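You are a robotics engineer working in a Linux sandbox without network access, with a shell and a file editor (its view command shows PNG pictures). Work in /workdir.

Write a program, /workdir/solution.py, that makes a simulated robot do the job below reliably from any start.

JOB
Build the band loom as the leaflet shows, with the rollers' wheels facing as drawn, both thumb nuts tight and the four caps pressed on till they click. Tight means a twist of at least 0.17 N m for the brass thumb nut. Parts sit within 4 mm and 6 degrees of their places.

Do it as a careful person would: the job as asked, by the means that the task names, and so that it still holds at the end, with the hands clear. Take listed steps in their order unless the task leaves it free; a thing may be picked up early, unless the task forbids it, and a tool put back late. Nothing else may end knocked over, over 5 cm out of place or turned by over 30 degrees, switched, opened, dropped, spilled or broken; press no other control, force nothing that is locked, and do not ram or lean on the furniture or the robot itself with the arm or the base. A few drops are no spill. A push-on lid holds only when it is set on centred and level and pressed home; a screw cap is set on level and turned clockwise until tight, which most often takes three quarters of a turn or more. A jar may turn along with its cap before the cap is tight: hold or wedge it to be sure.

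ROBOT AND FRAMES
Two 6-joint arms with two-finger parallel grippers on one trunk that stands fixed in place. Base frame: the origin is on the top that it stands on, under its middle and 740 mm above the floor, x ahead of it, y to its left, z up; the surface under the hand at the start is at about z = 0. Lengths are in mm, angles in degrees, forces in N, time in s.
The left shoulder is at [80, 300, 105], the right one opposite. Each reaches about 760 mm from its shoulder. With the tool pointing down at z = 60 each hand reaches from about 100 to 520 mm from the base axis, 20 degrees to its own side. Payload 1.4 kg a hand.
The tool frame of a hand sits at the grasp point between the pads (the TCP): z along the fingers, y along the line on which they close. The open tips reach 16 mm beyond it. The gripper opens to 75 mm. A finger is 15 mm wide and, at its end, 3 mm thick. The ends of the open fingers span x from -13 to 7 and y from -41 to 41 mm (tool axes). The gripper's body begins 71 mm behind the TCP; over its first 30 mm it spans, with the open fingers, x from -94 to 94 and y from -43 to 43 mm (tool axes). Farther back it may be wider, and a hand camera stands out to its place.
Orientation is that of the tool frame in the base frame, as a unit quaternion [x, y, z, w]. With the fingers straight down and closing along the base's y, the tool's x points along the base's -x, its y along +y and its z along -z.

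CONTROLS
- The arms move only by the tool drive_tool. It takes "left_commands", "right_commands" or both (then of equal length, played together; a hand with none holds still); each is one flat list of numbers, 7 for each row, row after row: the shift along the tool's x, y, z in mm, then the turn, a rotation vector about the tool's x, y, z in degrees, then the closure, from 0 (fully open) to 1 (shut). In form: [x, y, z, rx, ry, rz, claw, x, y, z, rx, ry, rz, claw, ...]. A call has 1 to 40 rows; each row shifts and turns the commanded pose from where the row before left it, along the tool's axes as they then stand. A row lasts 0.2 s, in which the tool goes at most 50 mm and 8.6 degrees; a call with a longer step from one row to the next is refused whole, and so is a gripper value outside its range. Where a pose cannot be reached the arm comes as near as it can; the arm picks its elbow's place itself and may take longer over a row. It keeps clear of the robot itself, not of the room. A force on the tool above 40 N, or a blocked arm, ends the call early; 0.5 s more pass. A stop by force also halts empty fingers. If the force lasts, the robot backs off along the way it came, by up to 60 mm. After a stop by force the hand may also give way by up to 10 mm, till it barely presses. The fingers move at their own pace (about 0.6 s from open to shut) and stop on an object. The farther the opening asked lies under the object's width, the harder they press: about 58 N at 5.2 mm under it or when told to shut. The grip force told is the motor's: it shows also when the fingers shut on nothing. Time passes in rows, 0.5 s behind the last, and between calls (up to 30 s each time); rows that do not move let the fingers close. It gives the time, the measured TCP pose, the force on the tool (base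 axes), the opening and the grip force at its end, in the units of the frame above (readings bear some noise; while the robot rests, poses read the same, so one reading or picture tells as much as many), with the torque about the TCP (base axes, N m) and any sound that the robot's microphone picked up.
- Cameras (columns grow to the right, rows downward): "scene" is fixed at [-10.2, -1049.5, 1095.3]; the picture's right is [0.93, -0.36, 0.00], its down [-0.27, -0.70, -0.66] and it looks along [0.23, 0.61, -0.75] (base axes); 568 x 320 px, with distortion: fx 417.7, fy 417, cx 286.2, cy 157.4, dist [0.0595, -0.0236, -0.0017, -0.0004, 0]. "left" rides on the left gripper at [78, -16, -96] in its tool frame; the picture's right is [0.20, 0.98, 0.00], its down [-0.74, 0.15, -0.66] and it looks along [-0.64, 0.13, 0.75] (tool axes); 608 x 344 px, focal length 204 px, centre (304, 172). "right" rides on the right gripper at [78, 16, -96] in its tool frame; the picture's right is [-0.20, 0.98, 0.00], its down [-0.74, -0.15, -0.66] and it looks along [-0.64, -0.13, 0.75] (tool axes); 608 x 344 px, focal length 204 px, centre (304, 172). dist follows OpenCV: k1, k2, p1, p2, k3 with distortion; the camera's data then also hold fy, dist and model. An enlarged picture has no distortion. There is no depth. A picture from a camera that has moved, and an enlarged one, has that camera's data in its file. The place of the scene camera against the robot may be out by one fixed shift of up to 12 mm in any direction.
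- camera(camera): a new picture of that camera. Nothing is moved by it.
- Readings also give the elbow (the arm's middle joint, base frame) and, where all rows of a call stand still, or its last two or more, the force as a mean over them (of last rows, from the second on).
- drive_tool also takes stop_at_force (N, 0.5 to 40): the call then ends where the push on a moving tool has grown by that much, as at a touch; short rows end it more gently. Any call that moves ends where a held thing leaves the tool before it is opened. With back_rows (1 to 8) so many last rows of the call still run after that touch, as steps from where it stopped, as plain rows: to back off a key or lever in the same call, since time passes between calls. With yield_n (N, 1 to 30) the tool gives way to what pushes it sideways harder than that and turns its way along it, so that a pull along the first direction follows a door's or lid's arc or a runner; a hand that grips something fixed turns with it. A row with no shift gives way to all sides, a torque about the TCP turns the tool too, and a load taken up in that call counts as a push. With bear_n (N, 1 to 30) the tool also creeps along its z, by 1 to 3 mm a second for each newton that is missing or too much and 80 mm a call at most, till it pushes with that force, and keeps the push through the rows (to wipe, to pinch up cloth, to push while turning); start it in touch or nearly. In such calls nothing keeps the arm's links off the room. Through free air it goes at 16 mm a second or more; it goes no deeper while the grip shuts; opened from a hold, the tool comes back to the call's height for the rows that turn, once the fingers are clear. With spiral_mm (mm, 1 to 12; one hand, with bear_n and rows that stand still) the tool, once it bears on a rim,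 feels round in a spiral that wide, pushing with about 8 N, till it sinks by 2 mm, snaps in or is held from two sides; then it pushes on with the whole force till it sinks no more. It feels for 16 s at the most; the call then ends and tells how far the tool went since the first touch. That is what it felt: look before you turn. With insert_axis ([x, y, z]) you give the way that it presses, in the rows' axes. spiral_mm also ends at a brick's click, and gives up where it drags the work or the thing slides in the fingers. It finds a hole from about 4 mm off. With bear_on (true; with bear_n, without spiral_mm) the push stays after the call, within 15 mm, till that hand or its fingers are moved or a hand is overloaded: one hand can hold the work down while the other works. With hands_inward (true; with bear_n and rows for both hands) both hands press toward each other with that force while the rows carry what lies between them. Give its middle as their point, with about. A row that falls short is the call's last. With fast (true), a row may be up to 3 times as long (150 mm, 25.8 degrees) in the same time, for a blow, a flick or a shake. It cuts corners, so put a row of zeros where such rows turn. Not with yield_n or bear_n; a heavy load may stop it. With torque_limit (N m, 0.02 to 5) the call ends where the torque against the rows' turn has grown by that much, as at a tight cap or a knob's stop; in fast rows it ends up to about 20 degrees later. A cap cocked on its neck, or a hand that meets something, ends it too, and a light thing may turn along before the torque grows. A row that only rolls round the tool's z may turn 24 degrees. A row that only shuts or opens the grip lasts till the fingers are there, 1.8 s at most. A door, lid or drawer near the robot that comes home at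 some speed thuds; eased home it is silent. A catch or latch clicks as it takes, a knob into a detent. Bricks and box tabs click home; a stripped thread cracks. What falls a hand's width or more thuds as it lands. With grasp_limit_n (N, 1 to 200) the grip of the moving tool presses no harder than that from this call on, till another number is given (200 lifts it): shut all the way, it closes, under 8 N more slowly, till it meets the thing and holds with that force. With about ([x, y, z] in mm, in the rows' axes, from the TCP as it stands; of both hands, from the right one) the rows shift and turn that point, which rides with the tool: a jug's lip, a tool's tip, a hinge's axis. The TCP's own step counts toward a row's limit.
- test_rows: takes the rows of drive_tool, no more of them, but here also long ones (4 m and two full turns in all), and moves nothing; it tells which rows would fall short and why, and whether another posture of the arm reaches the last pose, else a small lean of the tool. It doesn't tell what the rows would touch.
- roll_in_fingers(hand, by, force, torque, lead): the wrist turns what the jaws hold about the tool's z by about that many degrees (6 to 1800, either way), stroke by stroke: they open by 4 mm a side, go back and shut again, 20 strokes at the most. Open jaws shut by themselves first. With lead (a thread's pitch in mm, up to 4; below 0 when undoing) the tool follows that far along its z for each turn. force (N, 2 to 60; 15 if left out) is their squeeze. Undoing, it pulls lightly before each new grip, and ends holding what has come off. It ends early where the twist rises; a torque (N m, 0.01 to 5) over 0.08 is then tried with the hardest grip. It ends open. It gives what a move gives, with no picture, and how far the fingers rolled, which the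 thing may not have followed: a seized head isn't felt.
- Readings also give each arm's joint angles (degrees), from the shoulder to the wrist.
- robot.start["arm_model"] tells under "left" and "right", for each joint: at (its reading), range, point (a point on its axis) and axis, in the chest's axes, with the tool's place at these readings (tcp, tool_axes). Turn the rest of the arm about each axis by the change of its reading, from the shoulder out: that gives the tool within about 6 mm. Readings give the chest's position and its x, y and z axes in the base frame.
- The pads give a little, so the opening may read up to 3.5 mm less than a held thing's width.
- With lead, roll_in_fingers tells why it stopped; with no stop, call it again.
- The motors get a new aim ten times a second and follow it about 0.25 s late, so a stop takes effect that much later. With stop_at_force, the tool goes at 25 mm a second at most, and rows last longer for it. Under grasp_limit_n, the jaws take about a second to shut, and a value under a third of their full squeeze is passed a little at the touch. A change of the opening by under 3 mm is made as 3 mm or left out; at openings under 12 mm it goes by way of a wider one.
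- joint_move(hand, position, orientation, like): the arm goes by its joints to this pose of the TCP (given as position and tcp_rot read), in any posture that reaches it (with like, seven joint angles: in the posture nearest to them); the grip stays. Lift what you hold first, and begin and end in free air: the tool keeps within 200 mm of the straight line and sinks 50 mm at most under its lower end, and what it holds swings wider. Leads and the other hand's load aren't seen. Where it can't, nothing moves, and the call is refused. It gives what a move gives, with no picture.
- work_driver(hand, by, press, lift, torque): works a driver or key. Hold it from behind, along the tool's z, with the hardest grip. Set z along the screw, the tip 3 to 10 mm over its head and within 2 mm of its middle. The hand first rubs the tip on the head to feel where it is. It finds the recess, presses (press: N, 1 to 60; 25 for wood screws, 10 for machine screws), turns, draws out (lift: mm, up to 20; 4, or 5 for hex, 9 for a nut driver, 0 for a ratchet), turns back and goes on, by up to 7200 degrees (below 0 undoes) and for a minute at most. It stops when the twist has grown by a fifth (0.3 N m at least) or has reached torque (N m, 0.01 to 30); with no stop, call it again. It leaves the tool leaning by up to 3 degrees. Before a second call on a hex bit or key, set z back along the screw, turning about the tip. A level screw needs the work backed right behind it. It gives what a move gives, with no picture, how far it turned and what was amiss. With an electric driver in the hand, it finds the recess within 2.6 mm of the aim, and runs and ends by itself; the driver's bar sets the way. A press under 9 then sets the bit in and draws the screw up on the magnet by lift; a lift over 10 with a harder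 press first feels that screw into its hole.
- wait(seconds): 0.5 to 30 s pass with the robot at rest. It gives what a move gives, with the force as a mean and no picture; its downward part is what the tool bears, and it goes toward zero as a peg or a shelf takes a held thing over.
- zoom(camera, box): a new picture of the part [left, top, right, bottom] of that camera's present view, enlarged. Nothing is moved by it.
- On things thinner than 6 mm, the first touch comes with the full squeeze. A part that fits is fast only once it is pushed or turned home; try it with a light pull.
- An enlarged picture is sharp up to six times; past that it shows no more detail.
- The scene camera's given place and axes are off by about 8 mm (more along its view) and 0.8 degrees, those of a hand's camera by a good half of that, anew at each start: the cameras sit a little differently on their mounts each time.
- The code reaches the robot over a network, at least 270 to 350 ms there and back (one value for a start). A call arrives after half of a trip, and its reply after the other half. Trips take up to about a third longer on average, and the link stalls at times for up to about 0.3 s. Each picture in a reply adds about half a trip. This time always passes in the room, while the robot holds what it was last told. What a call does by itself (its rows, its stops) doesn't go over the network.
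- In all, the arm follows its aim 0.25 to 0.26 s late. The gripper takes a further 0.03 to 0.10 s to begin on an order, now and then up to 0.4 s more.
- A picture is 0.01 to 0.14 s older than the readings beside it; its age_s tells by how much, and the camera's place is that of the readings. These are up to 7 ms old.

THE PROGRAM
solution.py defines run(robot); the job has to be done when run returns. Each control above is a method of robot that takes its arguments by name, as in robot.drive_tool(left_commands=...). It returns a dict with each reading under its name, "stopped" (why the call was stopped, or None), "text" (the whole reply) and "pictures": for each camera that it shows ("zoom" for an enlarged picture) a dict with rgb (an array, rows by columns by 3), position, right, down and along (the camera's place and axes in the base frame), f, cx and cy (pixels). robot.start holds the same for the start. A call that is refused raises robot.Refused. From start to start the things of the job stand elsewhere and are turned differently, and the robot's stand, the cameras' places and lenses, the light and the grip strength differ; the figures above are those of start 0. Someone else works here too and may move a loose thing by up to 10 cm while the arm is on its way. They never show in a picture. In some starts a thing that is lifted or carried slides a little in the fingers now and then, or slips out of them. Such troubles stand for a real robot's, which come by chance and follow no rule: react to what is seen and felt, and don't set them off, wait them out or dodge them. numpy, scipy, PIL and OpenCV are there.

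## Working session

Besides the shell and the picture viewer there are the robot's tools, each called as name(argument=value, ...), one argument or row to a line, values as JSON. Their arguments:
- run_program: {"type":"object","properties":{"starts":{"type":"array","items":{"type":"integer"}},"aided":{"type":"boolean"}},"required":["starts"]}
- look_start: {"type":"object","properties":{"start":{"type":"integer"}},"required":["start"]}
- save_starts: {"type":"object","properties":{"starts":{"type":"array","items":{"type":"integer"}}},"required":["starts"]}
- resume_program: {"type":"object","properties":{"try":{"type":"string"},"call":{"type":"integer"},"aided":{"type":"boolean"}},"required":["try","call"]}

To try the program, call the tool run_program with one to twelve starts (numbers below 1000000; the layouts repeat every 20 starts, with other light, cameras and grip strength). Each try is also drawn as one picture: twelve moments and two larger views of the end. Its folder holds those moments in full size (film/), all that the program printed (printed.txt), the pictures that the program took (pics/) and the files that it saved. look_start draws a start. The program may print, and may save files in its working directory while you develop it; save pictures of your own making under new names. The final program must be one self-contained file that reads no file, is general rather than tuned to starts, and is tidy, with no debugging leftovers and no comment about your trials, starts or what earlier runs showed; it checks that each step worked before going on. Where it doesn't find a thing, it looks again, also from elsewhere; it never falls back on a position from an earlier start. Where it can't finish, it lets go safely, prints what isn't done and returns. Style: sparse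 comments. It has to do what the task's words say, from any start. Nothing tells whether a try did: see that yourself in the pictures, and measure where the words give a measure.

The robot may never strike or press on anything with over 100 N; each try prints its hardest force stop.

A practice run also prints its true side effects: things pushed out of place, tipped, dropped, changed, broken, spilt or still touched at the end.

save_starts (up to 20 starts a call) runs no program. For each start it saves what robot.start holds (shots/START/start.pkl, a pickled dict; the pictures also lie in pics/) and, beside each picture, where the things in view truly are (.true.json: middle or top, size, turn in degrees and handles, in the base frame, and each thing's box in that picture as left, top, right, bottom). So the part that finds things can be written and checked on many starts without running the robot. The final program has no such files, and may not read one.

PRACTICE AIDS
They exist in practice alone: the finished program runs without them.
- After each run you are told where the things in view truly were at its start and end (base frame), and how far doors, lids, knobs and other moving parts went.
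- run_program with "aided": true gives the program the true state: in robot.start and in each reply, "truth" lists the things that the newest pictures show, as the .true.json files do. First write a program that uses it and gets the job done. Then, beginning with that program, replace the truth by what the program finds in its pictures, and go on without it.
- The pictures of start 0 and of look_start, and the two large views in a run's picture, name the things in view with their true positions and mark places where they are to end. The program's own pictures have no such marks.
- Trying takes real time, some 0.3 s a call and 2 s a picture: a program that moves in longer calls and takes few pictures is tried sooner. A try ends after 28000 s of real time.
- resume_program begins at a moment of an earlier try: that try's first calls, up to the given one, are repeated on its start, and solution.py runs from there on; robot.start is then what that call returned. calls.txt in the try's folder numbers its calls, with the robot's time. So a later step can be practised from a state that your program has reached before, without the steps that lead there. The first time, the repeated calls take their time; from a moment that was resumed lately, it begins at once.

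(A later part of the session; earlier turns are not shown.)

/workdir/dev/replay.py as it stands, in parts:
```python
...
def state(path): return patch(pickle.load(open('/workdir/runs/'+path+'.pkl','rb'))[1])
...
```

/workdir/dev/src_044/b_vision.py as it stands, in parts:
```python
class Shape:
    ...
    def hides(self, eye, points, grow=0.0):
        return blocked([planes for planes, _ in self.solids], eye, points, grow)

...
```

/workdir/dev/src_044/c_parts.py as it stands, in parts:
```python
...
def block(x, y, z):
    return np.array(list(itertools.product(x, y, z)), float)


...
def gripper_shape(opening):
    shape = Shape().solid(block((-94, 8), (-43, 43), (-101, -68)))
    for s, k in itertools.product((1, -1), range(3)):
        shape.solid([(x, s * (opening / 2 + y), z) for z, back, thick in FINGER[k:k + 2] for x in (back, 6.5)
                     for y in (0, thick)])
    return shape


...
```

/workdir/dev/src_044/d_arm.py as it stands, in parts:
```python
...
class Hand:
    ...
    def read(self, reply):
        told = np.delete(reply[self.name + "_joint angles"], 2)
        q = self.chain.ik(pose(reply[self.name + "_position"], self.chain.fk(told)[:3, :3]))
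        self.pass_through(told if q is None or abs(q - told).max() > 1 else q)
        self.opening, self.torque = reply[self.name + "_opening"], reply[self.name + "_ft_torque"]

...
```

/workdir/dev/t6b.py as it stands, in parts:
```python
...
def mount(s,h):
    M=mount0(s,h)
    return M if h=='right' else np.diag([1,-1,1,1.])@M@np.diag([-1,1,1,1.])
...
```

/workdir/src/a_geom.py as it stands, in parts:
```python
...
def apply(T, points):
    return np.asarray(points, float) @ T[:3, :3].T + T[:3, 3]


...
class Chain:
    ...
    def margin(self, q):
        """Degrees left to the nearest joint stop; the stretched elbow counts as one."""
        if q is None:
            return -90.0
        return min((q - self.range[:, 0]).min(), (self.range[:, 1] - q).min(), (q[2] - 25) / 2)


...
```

run_program(
  starts=[136,210,235,237,245,240,254,259,203,238,206,253],
)

```text
start 136: the program ran to its end; ended at 1769 s after 1211 calls; force stops 0; side effects: none; picture: runs/047_start136/film.png
truly, at the start (base frame, mm): notched loom post middle [198.0, 219.0, 54.0], turned -92.0 degrees; notched loom post middle [263.0, 216.0, 54.0], turned -92.0 degrees; notched loom post middle [195.0, 137.0, 54.0], turned -92.0 degrees; notched loom post middle [260.0, 134.0, 54.0], turned -92.0 degrees; green cloth roller middle [276.0, -388.0, 30.0], turned -90.0 degrees; red warp roller middle [276.0, -460.0, 30.0], turned -90.0 degrees; white warp comb middle [369.0, 123.0, 47.0], turned -92.0 degrees; orange card pack middle [363.0, 207.0, 37.0], turned -92.0 degrees; brown clamp bar middle [415.0, -451.0, 14.0], turned 105.0 degrees; black post cap middle [457.0, -38.0, 10.0], turned 58.0 degrees; black post cap middle [455.0, -239.0, 10.0], turned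 -21.0 degrees; black post cap middle [381.0, -109.0, 10.0], turned 15.0 degrees; black post cap middle [162.0, -233.0, 10.0], turned -124.0 degrees; brass thumb nut middle [192.0, -572.0, 7.0], turned -27.0 degrees; brass thumb nut middle [425.0, -569.0, 7.0], turned 9.0 degrees; wooden top ring middle [392.0, 380.0, 22.0], turned -90.0 degrees
truly, at the end (base frame, mm): notched loom post middle [329.0, -2.0, 55.0], turned -90.0 degrees; notched loom post middle [237.0, -2.0, 55.0], turned -90.0 degrees; notched loom post middle [329.0, -272.0, 55.0], turned -90.0 degrees; notched loom post middle [237.0, -271.0, 55.0], turned -90.0 degrees; green cloth roller middle [278.0, -2.0, 67.0], turned -89.0 degrees; red warp roller middle [278.0, -272.0, 67.0], turned -90.0 degrees; white warp comb middle [282.0, -211.0, 48.0], turned -90.0 degrees; orange card pack middle [282.0, -145.0, 38.0], turned -90.0 degrees; brown clamp bar middle [283.0, -71.0, 73.0], turned 90.0 degrees; black post cap middle [329.0, -2.0, 102.0], turned 90.0 degrees; black post cap middle [237.0, -271.0, 102.0], turned 90.0 degrees; black post cap middle [237.0, -2.0, 102.0], turned 90.0 degrees; black post cap middle [329.0, -272.0, 102.0], turned 89.0 degrees; brass thumb nut middle [249.0, -71.0, 85.0], turned 109.0 degrees; brass thumb nut middle [317.0, -71.0, 85.0], turned 88.0 degrees; candle stand base middle [307.0, 580.0, 62.0], turned -90.0 degrees
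truly, parts that move: teal kit box left lid wing turns from 90 (shut) to 0 (open) degrees: 0 at the start, 0 to 0 on the way, 0 at the end; teal kit box left side turns from 90 (shut) to 0 (open) degrees: 0 at the start, 0 to 0 on the way, 0 at the end
1139 Trying the comb again: the comb is not in its place
The loom is built.

start 210: the program ran to its end; ended at 1762 s after 1144 calls; force stops 0; side effects: none; picture: runs/047_start210/film.png
truly, at the start (base frame, mm): notched loom post middle [264.0, 164.0, 54.0], turned -96.0 degrees; notched loom post middle [329.0, 158.0, 54.0], turned -96.0 degrees; notched loom post middle [256.0, 83.0, 54.0], turned -96.0 degrees; notched loom post middle [321.0, 76.0, 54.0], turned -96.0 degrees; green cloth roller middle [309.0, -426.0, 30.0], turned -93.0 degrees; red warp roller middle [305.0, -498.0, 30.0], turned -93.0 degrees; white warp comb middle [430.0, 59.0, 47.0], turned -96.0 degrees; orange card pack middle [428.0, 143.0, 37.0], turned -96.0 degrees; brown clamp bar middle [444.0, -434.0, 14.0], turned -93.0 degrees; black post cap middle [498.0, -166.0, 10.0], turned 158.0 degrees; black post cap middle [468.0, -223.0, 10.0], turned 141.0 degrees; black post cap middle [210.0, -223.0, 10.0], turned -39.0 degrees; black post cap middle [461.0, -116.0, 10.0], turned -98.0 degrees; brass thumb nut middle [536.0, -599.0, 7.0], turned 120.0 degrees; brass thumb nut middle [323.0, -603.0, 7.0], turned -166.0 degrees; wooden top ring middle [442.0, 330.0, 22.0], turned -90.0 degrees
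truly, at the end (base frame, mm): notched loom post middle [377.0, -57.0, 55.0], turned -90.0 degrees; notched loom post middle [286.0, -56.0, 55.0], turned -90.0 degrees; notched loom post middle [378.0, -326.0, 55.0], turned -90.0 degrees; notched loom post middle [286.0, -326.0, 55.0], turned 90.0 degrees; green cloth roller middle [326.0, -57.0, 67.0], turned -90.0 degrees; red warp roller middle [326.0, -327.0, 67.0], turned -90.0 degrees; white warp comb middle [332.0, -265.0, 48.0], turned -90.0 degrees; orange card pack middle [332.0, -200.0, 38.0], turned -90.0 degrees; brown clamp bar middle [332.0, -126.0, 73.0], turned -90.0 degrees; black post cap middle [286.0, -56.0, 102.0], turned -90.0 degrees; black post cap middle [286.0, -326.0, 102.0], turned 90.0 degrees; black post cap middle [378.0, -326.0, 102.0], turned -90.0 degrees; black post cap middle [377.0, -57.0, 102.0], turned -90.0 degrees; brass thumb nut middle [366.0, -125.0, 85.0], turned -113.0 degrees; brass thumb nut middle [298.0, -125.0, 85.0], turned 56.0 degrees; candle stand base middle [357.0, 530.0, 62.0], turned -90.0 degrees
truly, parts that move: teal kit box left lid wing turns from 90 (shut) to 0 (open) degrees: 0 at the start, 0 to 0 on the way, 0 at the end
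852 Trying the cap again: out of reach
The loom is built.

start 235: the program ran to its end; ended at 1736 s after 1274 calls; force stops 0; side effects: none; picture: runs/047_start235/film.png
truly, at the start (base frame, mm): notched loom post middle [171.0, 205.0, 54.0], turned -90.0 degrees; notched loom post middle [236.0, 205.0, 54.0], turned -90.0 degrees; notched loom post middle [171.0, 123.0, 54.0], turned -90.0 degrees; notched loom post middle [236.0, 123.0, 54.0], turned -90.0 degrees; green cloth roller middle [195.0, -421.0, 30.0], turned -83.0 degrees; red warp roller middle [204.0, -492.0, 30.0], turned -83.0 degrees; white warp comb middle [346.0, 116.0, 47.0], turned -90.0 degrees; orange card pack middle [336.0, 200.0, 37.0], turned -90.0 degrees; brown clamp bar middle [408.0, -175.0, 6.0], turned 2.0 degrees; black post cap middle [133.0, -189.0, 10.0], turned -97.0 degrees; black post cap middle [394.0, -34.0, 10.0], turned -137.0 degrees; black post cap middle [342.0, -96.0, 10.0], turned 106.0 degrees; black post cap middle [87.0, -70.0, 10.0], turned -161.0 degrees; brass thumb nut middle [341.0, -391.0, 15.0], turned -138.0 degrees; brass thumb nut middle [348.0, -228.0, 7.0], turned 121.0 degrees; wooden top ring middle [342.0, 380.0, 22.0], turned -90.0 degrees
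truly, at the end (base frame, mm): notched loom post middle [186.0, -1.0, 55.0], turned -90.0 degrees; notched loom post middle [279.0, -2.0, 55.0], turned -90.0 degrees; notched loom post middle [186.0, -271.0, 55.0], turned -90.0 degrees; notched loom post middle [278.0, -272.0, 55.0], turned -90.0 degrees; green cloth roller middle [227.0, -2.0, 67.0], turned -90.0 degrees; red warp roller middle [228.0, -271.0, 67.0], turned -90.0 degrees; white warp comb middle [232.0, -210.0, 48.0], turned 90.0 degrees; orange card pack middle [233.0, -144.0, 38.0], turned -90.0 degrees; brown clamp bar middle [233.0, -71.0, 73.0], turned 90.0 degrees; black post cap middle [186.0, -271.0, 102.0], turned -90.0 degrees; black post cap middle [279.0, -2.0, 102.0], turned -90.0 degrees; black post cap middle [278.0, -272.0, 102.0], turned 89.0 degrees; black post cap middle [186.0, -1.0, 102.0], turned -90.0 degrees; brass thumb nut middle [198.0, -71.0, 85.0], turned 11.0 degrees; brass thumb nut middle [266.0, -71.0, 85.0], turned -11.0 degrees; blue parts board middle [255.0, -449.0, 16.0], turned -83.0 degrees
The loom is built.

start 237: the program ran to its end; ended at 1642 s after 1102 calls; force stops 0; side effects: none; picture: runs/047_start237/film.png
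truly, at the start (base frame, mm): notched loom post middle [275.0, 166.0, 54.0], turned -92.0 degrees; notched loom post middle [340.0, 163.0, 54.0], turned -92.0 degrees; notched loom post middle [272.0, 84.0, 54.0], turned -92.0 degrees; notched loom post middle [337.0, 81.0, 54.0], turned -92.0 degrees; green cloth roller middle [307.0, -439.0, 30.0], turned -90.0 degrees; red warp roller middle [308.0, -511.0, 30.0], turned -90.0 degrees; white warp comb middle [446.0, 70.0, 47.0], turned -92.0 degrees; orange card pack middle [440.0, 155.0, 37.0], turned -92.0 degrees; brown clamp bar middle [471.0, -487.0, 14.0], turned 161.0 degrees; black post cap middle [153.0, -201.0, 10.0], turned -20.0 degrees; black post cap middle [466.0, -171.0, 10.0], turned -174.0 degrees; black post cap middle [497.0, -291.0, 10.0], turned 96.0 degrees; black post cap middle [470.0, -28.0, 10.0], turned -52.0 degrees; brass thumb nut middle [443.0, -254.0, 7.0], turned -21.0 degrees; wooden top ring middle [442.0, 330.0, 22.0], turned -90.0 degrees; grey parts board middle [382.0, 330.0, 9.0], turned -90.0 degrees
truly, at the end (base frame, mm): notched loom post middle [377.0, -57.0, 55.0], turned -89.0 degrees; notched loom post middle [285.0, -57.0, 55.0], turned -90.0 degrees; notched loom post middle [377.0, -326.0, 55.0], turned -90.0 degrees; notched loom post middle [286.0, -327.0, 55.0], turned -90.0 degrees; green cloth roller middle [326.0, -57.0, 67.0], turned -90.0 degrees; red warp roller middle [327.0, -326.0, 67.0], turned -90.0 degrees; white warp comb middle [332.0, -266.0, 48.0], turned -90.0 degrees; orange card pack middle [331.0, -200.0, 38.0], turned -90.0 degrees; brown clamp bar middle [330.0, -126.0, 73.0], turned 90.0 degrees; black post cap middle [377.0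, -326.0, 102.0], turned 90.0 degrees; black post cap middle [285.0, -57.0, 102.0], turned -90.0 degrees; black post cap middle [286.0, -327.0, 102.0], turned 90.0 degrees; black post cap middle [377.0, -57.0, 102.0], turned -90.0 degrees; brass thumb nut middle [365.0, -126.0, 85.0], turned -170.0 degrees; brass thumb nut middle [297.0, -126.0, 85.0], turned -123.0 degrees; blue parts board middle [363.0, -474.0, 16.0], turned -90.0 degrees
truly, parts that move: teal kit box left side turns from 90 (shut) to 0 (open) degrees: 0 at the start, 0 to 0 on the way, 0 at the end; teal kit box left back ear turns from 90 (shut) to 0 (open) degrees: 0 at the start, 0 to 0 on the way, 0 at the end
The loom is built.

start 245: the program ran to its end; ended at 1716 s after 1078 calls; force stops 0; side effects: none; picture: runs/047_start245/film.png
truly, at the start (base frame, mm): notched loom post middle [256.0, 329.0, 54.0], turned -87.0 degrees; notched loom post middle [321.0, 332.0, 54.0], turned -87.0 degrees; notched loom post middle [261.0, 247.0, 54.0], turned -87.0 degrees; notched loom post middle [326.0, 250.0, 54.0], turned -87.0 degrees; green cloth roller middle [312.0, -271.0, 30.0], turned -106.0 degrees; red warp roller middle [293.0, -340.0, 30.0], turned -106.0 degrees; white warp comb middle [436.0, 249.0, 47.0], turned -87.0 degrees; orange card pack middle [421.0, 333.0, 37.0], turned -87.0 degrees; brown clamp bar middle [443.0, -309.0, 14.0], turned -106.0 degrees; black post cap middle [209.0, 53.0, 10.0], turned 22.0 degrees; black post cap middle [488.0, 108.0, 10.0], turned 171.0 degrees; black post cap middle [459.0, 22.0, 10.0], turned 19.0 degrees; black post cap middle [563.0, -376.0, 10.0], turned -140.0 degrees; brass thumb nut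 middle [507.0, -57.0, 7.0], turned -53.0 degrees; brass thumb nut middle [439.0, -55.0, 7.0], turned 97.0 degrees; blue parts rack middle [364.0, 293.0, 10.0], turned -87.0 degrees
truly, at the end (base frame, mm): notched loom post middle [285.0, 146.0, 55.0], turned -90.0 degrees; notched loom post middle [377.0, 146.0, 55.0], turned -90.0 degrees; notched loom post middle [286.0, -124.0, 55.0], turned -90.0 degrees; notched loom post middle [377.0, -125.0, 55.0], turned -90.0 degrees; green cloth roller middle [326.0, 145.0, 67.0], turned -90.0 degrees; red warp roller middle [325.0, -124.0, 67.0], turned -90.0 degrees; white warp comb middle [332.0, -63.0, 48.0], turned -90.0 degrees; orange card pack middle [331.0, 3.0, 38.0], turned -90.0 degrees; brown clamp bar middle [330.0, 76.0, 73.0], turned -90.0 degrees; black post cap middle [285.0, 146.0, 102.0], turned 90.0 degrees; black post cap middle [377.0, -125.0, 102.0], turned 90.0 degrees; black post cap middle [286.0, -124.0, 102.0], turned -91.0 degrees; brass thumb nut middle [297.0, 76.0, 85.0], turned 51.0 degrees; brass thumb nut middle [365.0, 77.0, 85.0], turned -154.0 degrees; teal kit box left side middle [251.0, -557.0, 2.0], turned to 0.0 degrees (shut 90.0, open 0.0); brass candle cup middle [332.0, 565.0, 25.0], turned -90.0 degrees
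truly, parts that move: teal kit box left side turns from 90 (shut) to 0 (open) degrees: 0 at the start, 0 to 0 on the way, 0 at the end; teal kit box left front ear turns from 90 (shut) to 0 (open) degrees: -0 at the start, -0 to -0 on the way, -0 at the end; teal kit box left back ear turns from 90 (shut) to 0 (open) degrees: 0 at the start, 0 to 0 on the way, 0 at the end
The loom is built.

start 240: the program ran to its end; ended at 1710 s after 1136 calls; force stops 0; side effects: none; picture: runs/047_start240/film.png
truly, at the start (base frame, mm): notched loom post middle [272.0, 159.0, 54.0], turned -94.0 degrees; notched loom post middle [337.0, 155.0, 54.0], turned -94.0 degrees; notched loom post middle [267.0, 77.0, 54.0], turned -94.0 degrees; notched loom post middle [332.0, 73.0, 54.0], turned -94.0 degrees; green cloth roller middle [326.0, -438.0, 30.0], turned -90.0 degrees; red warp roller middle [326.0, -510.0, 30.0], turned -90.0 degrees; white warp comb middle [441.0, 59.0, 47.0], turned -94.0 degrees; orange card pack middle [436.0, 144.0, 37.0], turned -94.0 degrees; brown clamp bar middle [267.0, -613.0, 6.0], turned 95.0 degrees; black post cap middle [457.0, -64.0, 10.0], turned 93.0 degrees; black post cap middle [202.0, -182.0, 10.0], turned -66.0 degrees; black post cap middle [468.0, -285.0, 10.0], turned 172.0 degrees; black post cap middle [451.0, -616.0, 10.0], turned -23.0 degrees; brass thumb nut middle [484.0, -528.0, 15.0], turned 149.0 degrees; brass thumb nut middle [551.0, -555.0, 7.0], turned -97.0 degrees; wooden top ring middle [442.0, 330.0, 22.0], turned -90.0 degrees
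truly, at the end (base frame, mm): notched loom post middle [373.0, -55.0, 55.0], turned -89.0 degrees; notched loom post middle [281.0, -57.0, 55.0], turned -89.0 degrees; notched loom post middle [378.0, -325.0, 55.0], turned -89.0 degrees; notched loom post middle [286.0, -327.0, 55.0], turned -89.0 degrees; green cloth roller middle [323.0, -56.0, 67.0], turned -88.0 degrees; red warp roller middle [324.0, -326.0, 67.0], turned -89.0 degrees; white warp comb middle [331.0, -265.0, 48.0], turned -89.0 degrees; orange card pack middle [329.0, -199.0, 38.0], turned -89.0 degrees; brown clamp bar middle [329.0, -125.0, 73.0], turned 91.0 degrees; black post cap middle [373.0, -55.0, 102.0], turned 91.0 degrees; black post cap middle [281.0, -57.0, 102.0], turned -89.0 degrees; black post cap middle [378.0, -325.0, 102.0], turned 91.0 degrees; black post cap middle [286.0, -327.0, 102.0], turned -89.0 degrees; brass thumb nut middle [362.0, -124.0, 85.0], turned -99.0 degrees; brass thumb nut middle [294.0, -125.0, 85.0], turned 6.0 degrees; brass candle cup middle [332.0, 365.0, 25.0], turned -90.0 degrees
truly, parts that move: teal kit box left side turns from 90 (shut) to 0 (open) degrees: 0 at the start, 0 to 0 on the way, 0 at the end; teal kit box left lid wing turns from 90 (shut) to 0 (open) degrees: 0 at the start, 0 to 0 on the way, 0 at the end
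The loom is built.

start 254: the program ran to its end; ended at 1617 s after 994 calls; force stops 0; side effects: none; picture: runs/047_start254/film.png
truly, at the start (base frame, mm): notched loom post middle [262.0, 318.0, 54.0], turned -95.0 degrees; notched loom post middle [326.0, 312.0, 54.0], turned -95.0 degrees; notched loom post middle [254.0, 236.0, 54.0], turned -95.0 degrees; notched loom post middle [319.0, 230.0, 54.0], turned -95.0 degrees; green cloth roller middle [326.0, -288.0, 30.0], turned -90.0 degrees; red warp roller middle [326.0, -360.0, 30.0], turned -90.0 degrees; white warp comb middle [427.0, 213.0, 47.0], turned -95.0 degrees; orange card pack middle [425.0, 297.0, 37.0], turned -95.0 degrees; brown clamp bar middle [493.0, -144.0, 6.0], turned -16.0 degrees; black post cap middle [484.0, 60.0, 10.0], turned -118.0 degrees; black post cap middle [429.0, 22.0, 10.0], turned 51.0 degrees; black post cap middle [436.0, -192.0, 10.0], turned -77.0 degrees; black post cap middle [189.0, -56.0, 10.0], turned 55.0 degrees; brass thumb nut middle [463.0, -37.0, 7.0], turned 62.0 degrees; brass thumb nut middle [289.0, -468.0, 7.0], turned -117.0 degrees; blue parts board middle [382.0, -325.0, 16.0], turned -90.0 degrees
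truly, at the end (base frame, mm): notched loom post middle [377.0, 96.0, 55.0], turned -90.0 degrees; notched loom post middle [285.0, 96.0, 55.0], turned -90.0 degrees; notched loom post middle [378.0, -174.0, 55.0], turned -90.0 degrees; notched loom post middle [286.0, -174.0, 55.0], turned -90.0 degrees; green cloth roller middle [327.0, 96.0, 67.0], turned -89.0 degrees; red warp roller middle [327.0, -175.0, 67.0], turned -90.0 degrees; white warp comb middle [331.0, -113.0, 48.0], turned -90.0 degrees; orange card pack middle [331.0, -47.0, 38.0], turned -90.0 degrees; brown clamp bar middle [331.0, 27.0, 73.0], turned -90.0 degrees; black post cap middle [286.0, -174.0, 102.0], turned -90.0 degrees; black post cap middle [378.0, -174.0, 102.0], turned 90.0 degrees; brass thumb nut middle [365.0, 27.0, 85.0], turned 122.0 degrees; brass thumb nut middle [297.0, 27.0, 85.0], turned 89.0 degrees; brass dome nut middle [274.0, 535.0, 17.0], turned 90.0 degrees; brass dome nut middle [274.0, 480.0, 17.0], turned 90.0 degrees; brass candle cup middle [332.0, 515.0, 25.0], turned -90.0 degrees
truly, parts that move: teal kit box left side turns from 90 (shut) to 0 (open) degrees: 0 at the start, 0 to 0 on the way, 0 at the end; teal kit box left back ear turns from 90 (shut) to 0 (open) degrees: 0 at the start, 0 to 0 on the way, 0 at the end; teal kit box left front ear turns from 90 (shut) to 0 (open) degrees: -0 at the start, -0 to -0 on the way, -0 at the end
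129 Trying the nut again: the nut is not where it was
The loom is built.

start 259: the program ran to its end; ended at 1806 s after 1295 calls; force stops 0; side effects: none; picture: runs/047_start259/film.png
truly, at the start (base frame, mm): notched loom post middle [248.0, 164.0, 54.0], turned -96.0 degrees; notched loom post middle [313.0, 157.0, 54.0], turned -96.0 degrees; notched loom post middle [239.0, 83.0, 54.0], turned -96.0 degrees; notched loom post middle [304.0, 76.0, 54.0], turned -96.0 degrees; green cloth roller middle [244.0, -498.0, 30.0], turned -74.0 degrees; red warp roller middle [264.0, -567.0, 30.0], turned -74.0 degrees; white warp comb middle [413.0, 57.0, 47.0], turned -96.0 degrees; orange card pack middle [412.0, 141.0, 37.0], turned -96.0 degrees; brown clamp bar middle [374.0, -461.0, 14.0], turned -74.0 degrees; black post cap middle [505.0, -62.0, 10.0], turned 107.0 degrees; black post cap middle [500.0, -314.0, 10.0], turned 140.0 degrees; black post cap middle [170.0, -346.0, 10.0], turned -41.0 degrees; black post cap middle [468.0, -175.0, 10.0], turned -3.0 degrees; brass thumb nut middle [448.0, -304.0, 7.0], turned -90.0 degrees; wooden top ring middle [442.0, 330.0, 22.0], turned -90.0 degrees; grey parts board middle [382.0, 330.0, 9.0], turned -90.0 degrees
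truly, at the end (base frame, mm): notched loom post middle [381.0, -53.0, 55.0], turned -90.0 degrees; notched loom post middle [289.0, -52.0, 55.0], turned -90.0 degrees; notched loom post middle [379.0, -322.0, 55.0], turned -90.0 degrees; notched loom post middle [287.0, -322.0, 55.0], turned -90.0 degrees; green cloth roller middle [330.0, -53.0, 67.0], turned -90.0 degrees; red warp roller middle [325.0, -322.0, 67.0], turned -90.0 degrees; white warp comb middle [333.0, -261.0, 48.0], turned -90.0 degrees; orange card pack middle [333.0, -195.0, 38.0], turned -90.0 degrees; brown clamp bar middle [334.0, -121.0, 73.0], turned -90.0 degrees; black post cap middle [381.0, -53.0, 102.0], turned 90.0 degrees; black post cap middle [379.0, -322.0, 102.0], turned 88.0 degrees; black post cap middle [287.0, -322.0, 102.0], turned -91.0 degrees; black post cap middle [289.0, -52.0, 102.0], turned 89.0 degrees; brass thumb nut middle [368.0, -121.0, 85.0], turned 22.0 degrees; brass thumb nut middle [300.0, -121.0, 85.0], turned -54.0 degrees; blue parts board middle [307.0, -515.0, 16.0], turned -74.0 degrees
The loom is built.

start 203: the program ran to its end; ended at 1619 s after 1052 calls; force stops 0; side effects: none; picture: runs/047_start203/film.png
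truly, at the start (base frame, mm): notched loom post middle [240.0, 164.0, 54.0], turned -91.0 degrees; notched loom post middle [305.0, 163.0, 54.0], turned -91.0 degrees; notched loom post middle [238.0, 82.0, 54.0], turned -91.0 degrees; notched loom post middle [303.0, 81.0, 54.0], turned -91.0 degrees; green cloth roller middle [326.0, -438.0, 30.0], turned -90.0 degrees; red warp roller middle [326.0, -510.0, 30.0], turned -90.0 degrees; white warp comb middle [413.0, 71.0, 47.0], turned -91.0 degrees; orange card pack middle [405.0, 155.0, 37.0], turned -91.0 degrees; brown clamp bar middle [198.0, -355.0, 6.0], turned -45.0 degrees; black post cap middle [439.0, -13.0, 10.0], turned 0.0 degrees; black post cap middle [430.0, -336.0, 10.0], turned 45.0 degrees; black post cap middle [489.0, -175.0, 10.0], turned 23.0 degrees; black post cap middle [466.0, -275.0, 10.0], turned -61.0 degrees; brass thumb nut middle [345.0, -386.0, 9.0], turned -11.0 degrees; brass thumb nut middle [378.0, -612.0, 7.0], turned -71.0 degrees; wooden top ring middle [442.0, 330.0, 22.0], turned -90.0 degrees
truly, at the end (base frame, mm): notched loom post middle [377.0, -55.0, 55.0], turned -90.0 degrees; notched loom post middle [285.0, -55.0, 55.0], turned -90.0 degrees; notched loom post middle [378.0, -325.0, 55.0], turned -90.0 degrees; notched loom post middle [286.0, -326.0, 55.0], turned -90.0 degrees; green cloth roller middle [327.0, -56.0, 67.0], turned -90.0 degrees; red warp roller middle [326.0, -326.0, 67.0], turned -90.0 degrees; white warp comb middle [331.0, -265.0, 48.0], turned -90.0 degrees; orange card pack middle [331.0, -199.0, 38.0], turned -90.0 degrees; brown clamp bar middle [331.0, -124.0, 73.0], turned -90.0 degrees; black post cap middle [377.0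, -55.0, 102.0], turned 90.0 degrees; black post cap middle [286.0, -326.0, 102.0], turned 90.0 degrees; black post cap middle [285.0, -55.0, 102.0], turned 90.0 degrees; black post cap middle [378.0, -325.0, 102.0], turned -90.0 degrees; brass thumb nut middle [365.0, -124.0, 85.0], turned -27.0 degrees; brass thumb nut middle [297.0, -125.0, 85.0], turned -168.0 degrees; candle stand base middle [357.0, 530.0, 62.0], turned -90.0 degrees
202 Trying the nut again: the nut lies otherwise than planned
The loom is built.

start 238: the program ran to its end; ended at 2069 s after 1664 calls; force stops 0; side effects: none; picture: runs/047_start238/film.png
truly, at the start (base frame, mm): notched loom post middle [256.0, 323.0, 54.0], turned -93.0 degrees; notched loom post middle [321.0, 320.0, 54.0], turned -93.0 degrees; notched loom post middle [252.0, 241.0, 54.0], turned -93.0 degrees; notched loom post middle [317.0, 238.0, 54.0], turned -93.0 degrees; green cloth roller middle [326.0, -288.0, 30.0], turned -90.0 degrees; red warp roller middle [326.0, -360.0, 30.0], turned -90.0 degrees; white warp comb middle [426.0, 226.0, 47.0], turned -93.0 degrees; orange card pack middle [420.0, 310.0, 37.0], turned -93.0 degrees; brown clamp bar middle [462.0, -289.0, 14.0], turned -90.0 degrees; black post cap middle [446.0, 3.0, 10.0], turned 12.0 degrees; black post cap middle [133.0, -98.0, 10.0], turned 117.0 degrees; black post cap middle [462.0, -46.0, 10.0], turned 36.0 degrees; black post cap middle [506.0, -111.0, 10.0], turned -161.0 degrees; brass thumb nut middle [202.0, -311.0, 7.0], turned -108.0 degrees; brass thumb nut middle [481.0, -191.0, 7.0], turned -145.0 degrees; blue parts board middle [382.0, -325.0, 16.0], turned -90.0 degrees
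truly, at the end (base frame, mm): notched loom post middle [377.0, 96.0, 55.0], turned -90.0 degrees; notched loom post middle [285.0, 97.0, 55.0], turned -90.0 degrees; notched loom post middle [378.0, -173.0, 55.0], turned -90.0 degrees; notched loom post middle [286.0, -174.0, 55.0], turned -90.0 degrees; green cloth roller middle [326.0, 97.0, 67.0], turned -90.0 degrees; red warp roller middle [327.0, -174.0, 67.0], turned -90.0 degrees; white warp comb middle [332.0, -112.0, 48.0], turned -90.0 degrees; orange card pack middle [332.0, -46.0, 38.0], turned -90.0 degrees; brown clamp bar middle [332.0, 27.0, 73.0], turned -90.0 degrees; black post cap middle [286.0, -174.0, 102.0], turned 90.0 degrees; black post cap middle [378.0, -173.0, 102.0], turned 90.0 degrees; black post cap middle [285.0, 97.0, 102.0], turned -90.0 degrees; brass thumb nut middle [297.0, 27.0, 85.0], turned -65.0 degrees; brass thumb nut middle [365.0, 28.0, 85.0], turned -53.0 degrees; brass dome nut middle [274.0, 535.0, 17.0], turned 90.0 degrees; teal kit box left side middle [251.0, -607.0, 2.0], turned to 0.0 degrees (shut 90.0, open 0.0)
truly, parts that move: teal kit box left front ear turns from 90 (shut) to 0 (open) degrees: -0 at the start, -0 to -0 on the way, -0 at the end; teal kit box left side turns from 90 (shut) to 0 (open) degrees: 0 at the start, 0 to 0 on the way, 0 at the end
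133 Trying the nut again: the nut is not where it was
The loom is built.

start 206: the program ran to its end; ended at 1834 s after 1166 calls; force stops 0; side effects: none; picture: runs/047_start206/film.png
truly, at the start (base frame, mm): notched loom post middle [247.0, 245.0, 54.0], turned -94.0 degrees; notched loom post middle [312.0, 241.0, 54.0], turned -94.0 degrees; notched loom post middle [242.0, 163.0, 54.0], turned -94.0 degrees; notched loom post middle [307.0, 159.0, 54.0], turned -94.0 degrees; green cloth roller middle [245.0, -327.0, 30.0], turned -89.0 degrees; red warp roller middle [245.0, -399.0, 30.0], turned -89.0 degrees; white warp comb middle [416.0, 145.0, 47.0], turned -94.0 degrees; orange card pack middle [412.0, 229.0, 37.0], turned -94.0 degrees; brown clamp bar middle [467.0, -76.0, 6.0], turned -165.0 degrees; black post cap middle [428.0, 39.0, 10.0], turned -4.0 degrees; black post cap middle [128.0, -100.0, 10.0], turned 36.0 degrees; black post cap middle [444.0, -217.0, 10.0], turned 11.0 degrees; black post cap middle [503.0, -224.0, 10.0], turned 129.0 degrees; brass thumb nut middle [349.0, -532.0, 7.0], turned 84.0 degrees; brass thumb nut middle [425.0, -483.0, 7.0], turned 88.0 degrees; green round bead middle [332.0, 375.0, 17.0], turned -90.0 degrees
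truly, at the end (base frame, mm): notched loom post middle [377.0, 44.0, 55.0], turned -90.0 degrees; notched loom post middle [285.0, 44.0, 55.0], turned -90.0 degrees; notched loom post middle [378.0, -225.0, 55.0], turned -90.0 degrees; notched loom post middle [286.0, -226.0, 55.0], turned -90.0 degrees; green cloth roller middle [325.0, 44.0, 67.0], turned -90.0 degrees; red warp roller middle [327.0, -226.0, 67.0], turned -90.0 degrees; white warp comb middle [331.0, -165.0, 48.0], turned -90.0 degrees; orange card pack middle [331.0, -99.0, 38.0], turned -90.0 degrees; brown clamp bar middle [331.0, -26.0, 73.0], turned 90.0 degrees; black post cap middle [378.0, -225.0, 102.0], turned -90.0 degrees; black post cap middle [286.0, -226.0, 102.0], turned -89.0 degrees; brass thumb nut middle [297.0, -25.0, 85.0], turned -145.0 degrees; brass thumb nut middle [365.0, -25.0, 85.0], turned -136.0 degrees; brass dome nut middle [274.0, 485.0, 17.0], turned 90.0 degrees; brass candle cup middle [332.0, 465.0, 25.0], turned -90.0 degrees; brass dome nut middle [274.0, 430.0, 17.0], turned 90.0 degrees
truly, parts that move: teal kit box left side turns from 90 (shut) to 0 (open) degrees: 0 at the start, 0 to 0 on the way, 0 at the end; teal kit box left lid wing turns from 90 (shut) to 0 (open) degrees: 0 at the start, 0 to 0 on the way, 0 at the end; teal kit box left back ear turns from 90 (shut) to 0 (open) degrees: 0 at the start, 0 to 0 on the way, 0 at the end
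The loom is built.

start 253: the program ran to its end; ended at 1735 s after 1140 calls; force stops 0; side effects: none; picture: runs/047_start253/film.png
truly, at the start (base frame, mm): notched loom post middle [271.0, 250.0, 54.0], turned -92.0 degrees; notched loom post middle [336.0, 248.0, 54.0], turned -92.0 degrees; notched loom post middle [268.0, 168.0, 54.0], turned -92.0 degrees; notched loom post middle [333.0, 166.0, 54.0], turned -92.0 degrees; green cloth roller middle [326.0, -338.0, 30.0], turned -90.0 degrees; red warp roller middle [326.0, -410.0, 30.0], turned -90.0 degrees; white warp comb middle [442.0, 155.0, 47.0], turned -92.0 degrees; orange card pack middle [436.0, 239.0, 37.0], turned -92.0 degrees; brown clamp bar middle [462.0, -339.0, 14.0], turned -90.0 degrees; black post cap middle [486.0, -251.0, 10.0], turned -129.0 degrees; black post cap middle [194.0, -150.0, 10.0], turned -127.0 degrees; black post cap middle [436.0, -180.0, 10.0], turned 65.0 degrees; black post cap middle [486.0, -125.0, 10.0], turned -148.0 degrees; brass thumb nut middle [304.0, -520.0, 7.0], turned 148.0 degrees; brass thumb nut middle [494.0, 33.0, 7.0], turned -101.0 degrees; blue parts board middle [382.0, -375.0, 16.0], turned -90.0 degrees
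truly, at the end (base frame, mm): notched loom post middle [378.0, 46.0, 55.0], turned -90.0 degrees; notched loom post middle [286.0, 46.0, 55.0], turned -90.0 degrees; notched loom post middle [378.0, -224.0, 55.0], turned -90.0 degrees; notched loom post middle [286.0, -224.0, 55.0], turned -90.0 degrees; green cloth roller middle [327.0, 46.0, 67.0], turned -90.0 degrees; red warp roller middle [327.0, -225.0, 67.0], turned -90.0 degrees; white warp comb middle [332.0, -163.0, 48.0], turned -90.0 degrees; orange card pack middle [332.0, -97.0, 38.0], turned -90.0 degrees; brown clamp bar middle [332.0, -23.0, 73.0], turned -90.0 degrees; black post cap middle [286.0, -224.0, 102.0], turned -90.0 degrees; black post cap middle [286.0, 46.0, 102.0], turned -90.0 degrees; black post cap middle [378.0, -224.0, 102.0], turned 90.0 degrees; black post cap middle [378.0, 46.0, 102.0], turned -90.0 degrees; brass thumb nut middle [298.0, -23.0, 85.0], turned -89.0 degrees; brass thumb nut middle [366.0, -23.0, 85.0], turned -72.0 degrees; teal kit box left side middle [251.0, -657.0, 2.0], turned to 0.0 degrees (shut 90.0, open 0.0)
truly, parts that move: teal kit box left back ear turns from 90 (shut) to 0 (open) degrees: 0 at the start, 0 to 0 on the way, 0 at the end; teal kit box left lid wing turns from 90 (shut) to 0 (open) degrees: 0 at the start, 0 to 0 on the way, 0 at the end; teal kit box left side turns from 90 (shut) to 0 (open) degrees: 0 at the start, 0 to 0 on the way, 0 at the end
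The loom is built.
```

```bash
cd /workdir && cat tools/last.py; ls runs/047_start254/film; python3 tools/last.py 047_start245 047_start254 047_start238 047_start206
```

```text
"""last.py RUN... : the last whole pictures that each run took, side by side"""
import sys,glob,cv2,numpy as np,os
rows=[]
for r in sys.argv[1:]:
    f=sorted([p for p in glob.glob('/workdir/runs/%s/pics/*.png'%r) if 'zoom' not in p],key=lambda p:int(os.path.basename(p).split('_')[0]))
    ims=[cv2.imread(p) for p in (f[-1],f[-4])]
    for im,p in zip(ims,(f[-1],f[-4])): cv2.putText(im,r+' '+os.path.basename(p),(5,15),0,0.5,(0,0,255),1)
    rows.append(np.hstack([cv2.resize(i,(608,344)) for i in ims]))
cv2.imwrite('/workdir/view/s.png',np.vstack(rows))
00_0s.png
01_55s.png
02_94s.png
03_165s.png
04_258s.png
05_398s.png
06_548s.png
07_807s.png
08_943s.png
09_1160s.png
10_1360s.png
11_1617s.png
```

View /workdir/view/s.png

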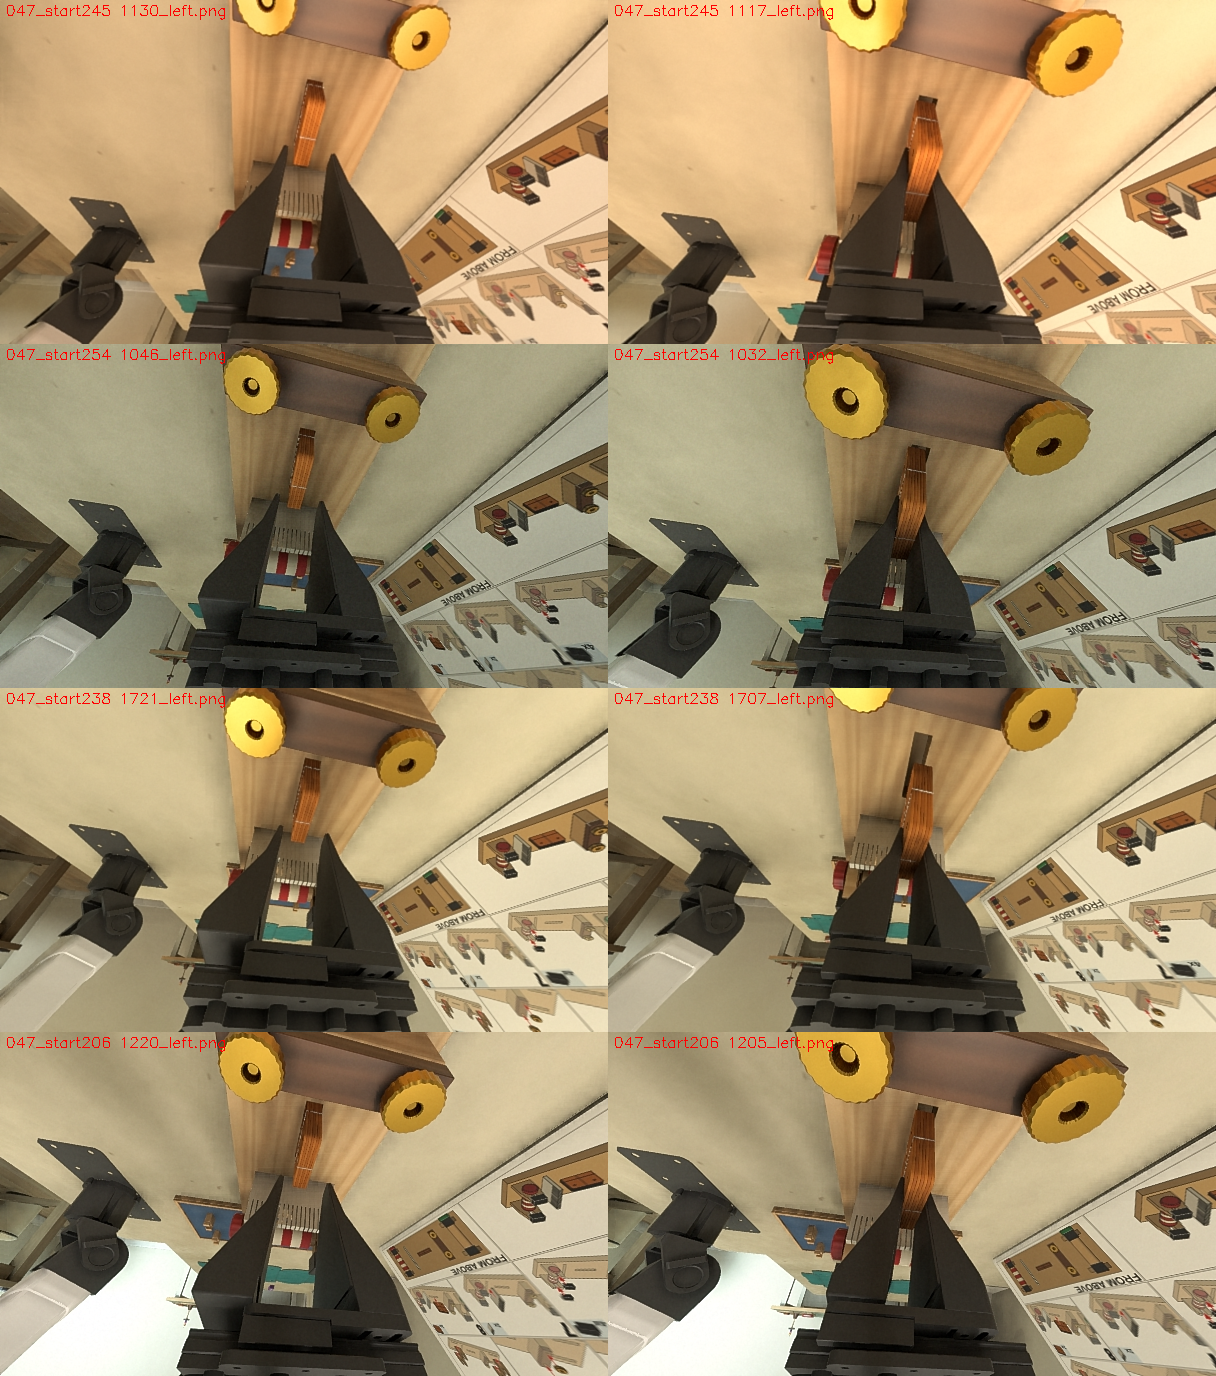

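```bash
cd /workdir && python3 -c "
import cv2,glob
for f in ('runs/047_start254/film.png',sorted(glob.glob('runs/047_start254/film/*'))[-1]): print(f,cv2.imread(f).shape)"
```

```text
runs/047_start254/film.png (1000, 1280, 3)
runs/047_start254/film/11_1617s.png (400, 640, 3)
```

View /workdir/runs/047_start254/film.png

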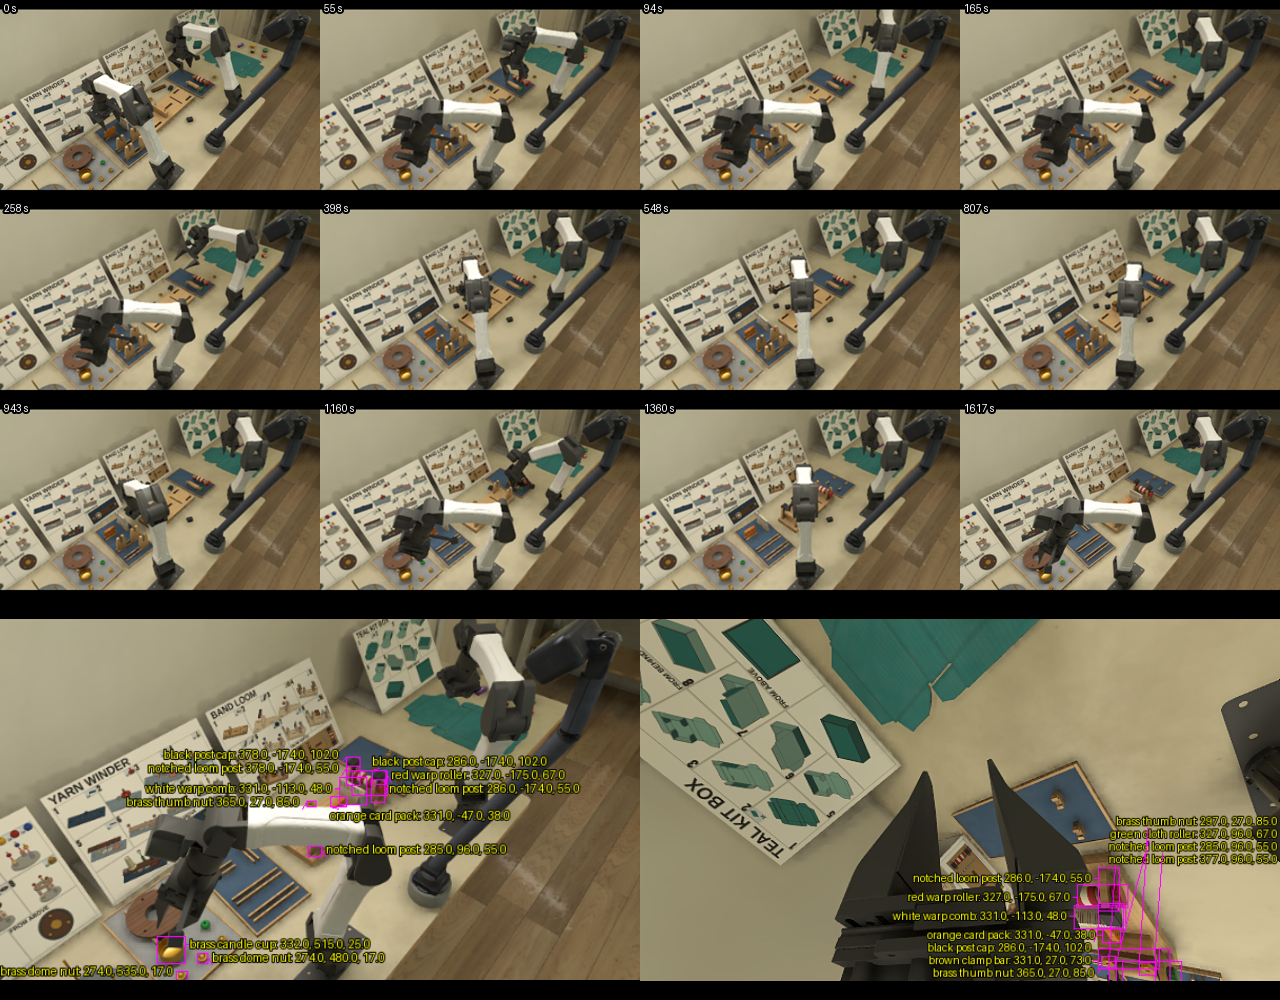

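```bash
cd /workdir && cat > dev/t74.py <<'EOF'
exec(open('/workdir/dev/replay.py').read())
w=state('047_start254/'+sorted([os.path.basename(c)[:-4] for c in glob.glob('/workdir/runs/047_start254/c*.pkl')],key=lambda s:int(s[1:]))[0])
pts=block((186,285,381),(-327,-200,-50,50,146),(102,))
res=[]
h=w.right; g=gripper_shape(40)
for q in itertools.product((-45,-35,-25),(-18,),(98,90,82),(72,80),(90,105,120,130),(-105,-90,-75,-60)):
    q=np.array(q,float); T=h.chain.fk(q); cam=T@h.mount; P=apply(inv(cam),pts)
    u,v=(P[:,:2]/np.maximum(P[:,2:],1)*FOCAL).T
    ok=(abs(u)<295)&(abs(v)<165)&(P[:,2]>0)&~gripper_shape(75).hides(h.mount[:3,3],apply(h.mount,P),2)&~g.hides(h.mount[:3,3],apply(h.mount,P),2)
    res.append((ok.mean()-0.0005*abs(q-STOWED).sum(),q,T[:3,3].round(),ok.astype(int),h.chain.margin(q)))
for r in sorted(res,key=lambda r:-r[0])[:8]: print(*r)
print([r for r in res if (r[1]==STOWED).all()])
EOF
python3 dev/t74.py
```

```text
0.5168333333333334 [-35. -18.  98.  80.  90. -90.] [ 241. -480.  232.] [1 1 1 1 1 0 0 0 1 1 1 0 0 0 0] 8.0
0.5003333333333333 [-25. -18.  90.  80.  90. -75.] [ 274. -447.  271.] [1 1 0 0 0 1 1 1 1 1 0 0 0 0 1] 8.0
0.44166666666666665 [-25. -18.  98.  72.  90. -75.] [ 289. -453.  240.] [1 0 0 0 0 1 1 1 1 1 0 0 0 0 1] 16.0
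0.44116666666666665 [-25. -18.  90.  80.  90. -90.] [ 282. -452.  277.] [1 1 1 1 1 1 0 0 0 1 0 0 0 0 0] 8.0
0.43716666666666665 [-25. -18.  82.  80.  90. -90.] [ 289. -455.  323.] [1 1 1 1 0 1 0 0 1 1 0 0 0 0 0] 8.0
0.43366666666666664 [-25. -18.  82.  72.  90. -75.] [ 306. -462.  337.] [0 0 0 0 0 1 1 0 0 0 1 1 1 1 1] 16.0
0.3885 [-45. -18.  98.  80.  90. -90.] [ 207. -509.  232.] [1 1 0 0 0 0 0 1 1 0 0 0 0 1 1] 8.0
0.3825 [-25. -18.  98.  72.  90. -90.] [ 297. -459.  246.] [1 1 1 1 0 0 0 0 1 1 0 0 0 0 0] 16.0
[(np.float64(0.13333333333333333), array([ -45.,  -18.,   98.,   72.,   90., -105.]), array([ 237., -537.,  251.]), array([1, 1, 0, 0, 0, 0, 0, 0, 0, 0, 0, 0, 0, 0, 0]), np.float64(13.0))]
```

```bash
cd /workdir && sed -i 's/itertools.product((-45,-35,-25),(-18,),(98,90,82),(72,80),(90,105,120,130),(-105,-90,-75,-60))/itertools.product((-45,-35,-25,-15),(-18,),(98,90),(60,72,80),(45,60,75,90,105,120,135),range(-105,106,15))/' dev/t74.py && python3 dev/t74.py
```

```text
0.8893333333333333 [-25. -18.  98.  80.  60. -75.] [ 297. -360.  229.] [0 1 1 1 1 1 1 1 1 1 1 1 1 1 1] 8.0
0.8276666666666667 [-35. -18.  98.  80.  45. -90.] [ 311. -370.  249.] [0 1 1 1 1 0 1 1 1 1 1 1 1 1 1] 8.0
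0.7735000000000001 [ -45.  -18.   98.   80.   45. -105.] [ 303. -419.  253.] [0 1 1 1 1 1 1 1 1 1 1 1 1 0 0] 8.0
0.7695000000000001 [ -45.  -18.   90.   80.   45. -105.] [ 311. -427.  299.] [0 0 1 1 1 1 1 1 1 1 1 1 1 1 0] 8.0
0.766 [-45. -18.  98.  80.  45. -90.] [ 295. -412.  249.] [0 0 0 1 1 1 1 1 1 1 1 1 1 1 1] 8.0
0.765 [-35. -18.  98.  72.  45. -90.] [ 334. -386.  261.] [0 0 1 1 1 0 1 1 1 1 1 1 1 1 1] 16.0
0.7645000000000001 [-35. -18.  90.  80.  60. -90.] [ 303. -415.  277.] [0 1 1 1 1 1 1 1 1 1 1 1 1 0 0] 8.0
0.756 [-25. -18.  98.  80.  45. -90.] [ 319. -325.  249.] [0 1 1 1 1 0 1 1 1 1 0 1 1 1 1] 8.0
[(np.float64(0.13333333333333333), array([ -45.,  -18.,   98.,   72.,   90., -105.]), array([ 237., -537.,  251.]), array([1, 1, 0, 0, 0, 0, 0, 0, 0, 0, 0, 0, 0, 0, 0]), np.float64(13.0))]
```

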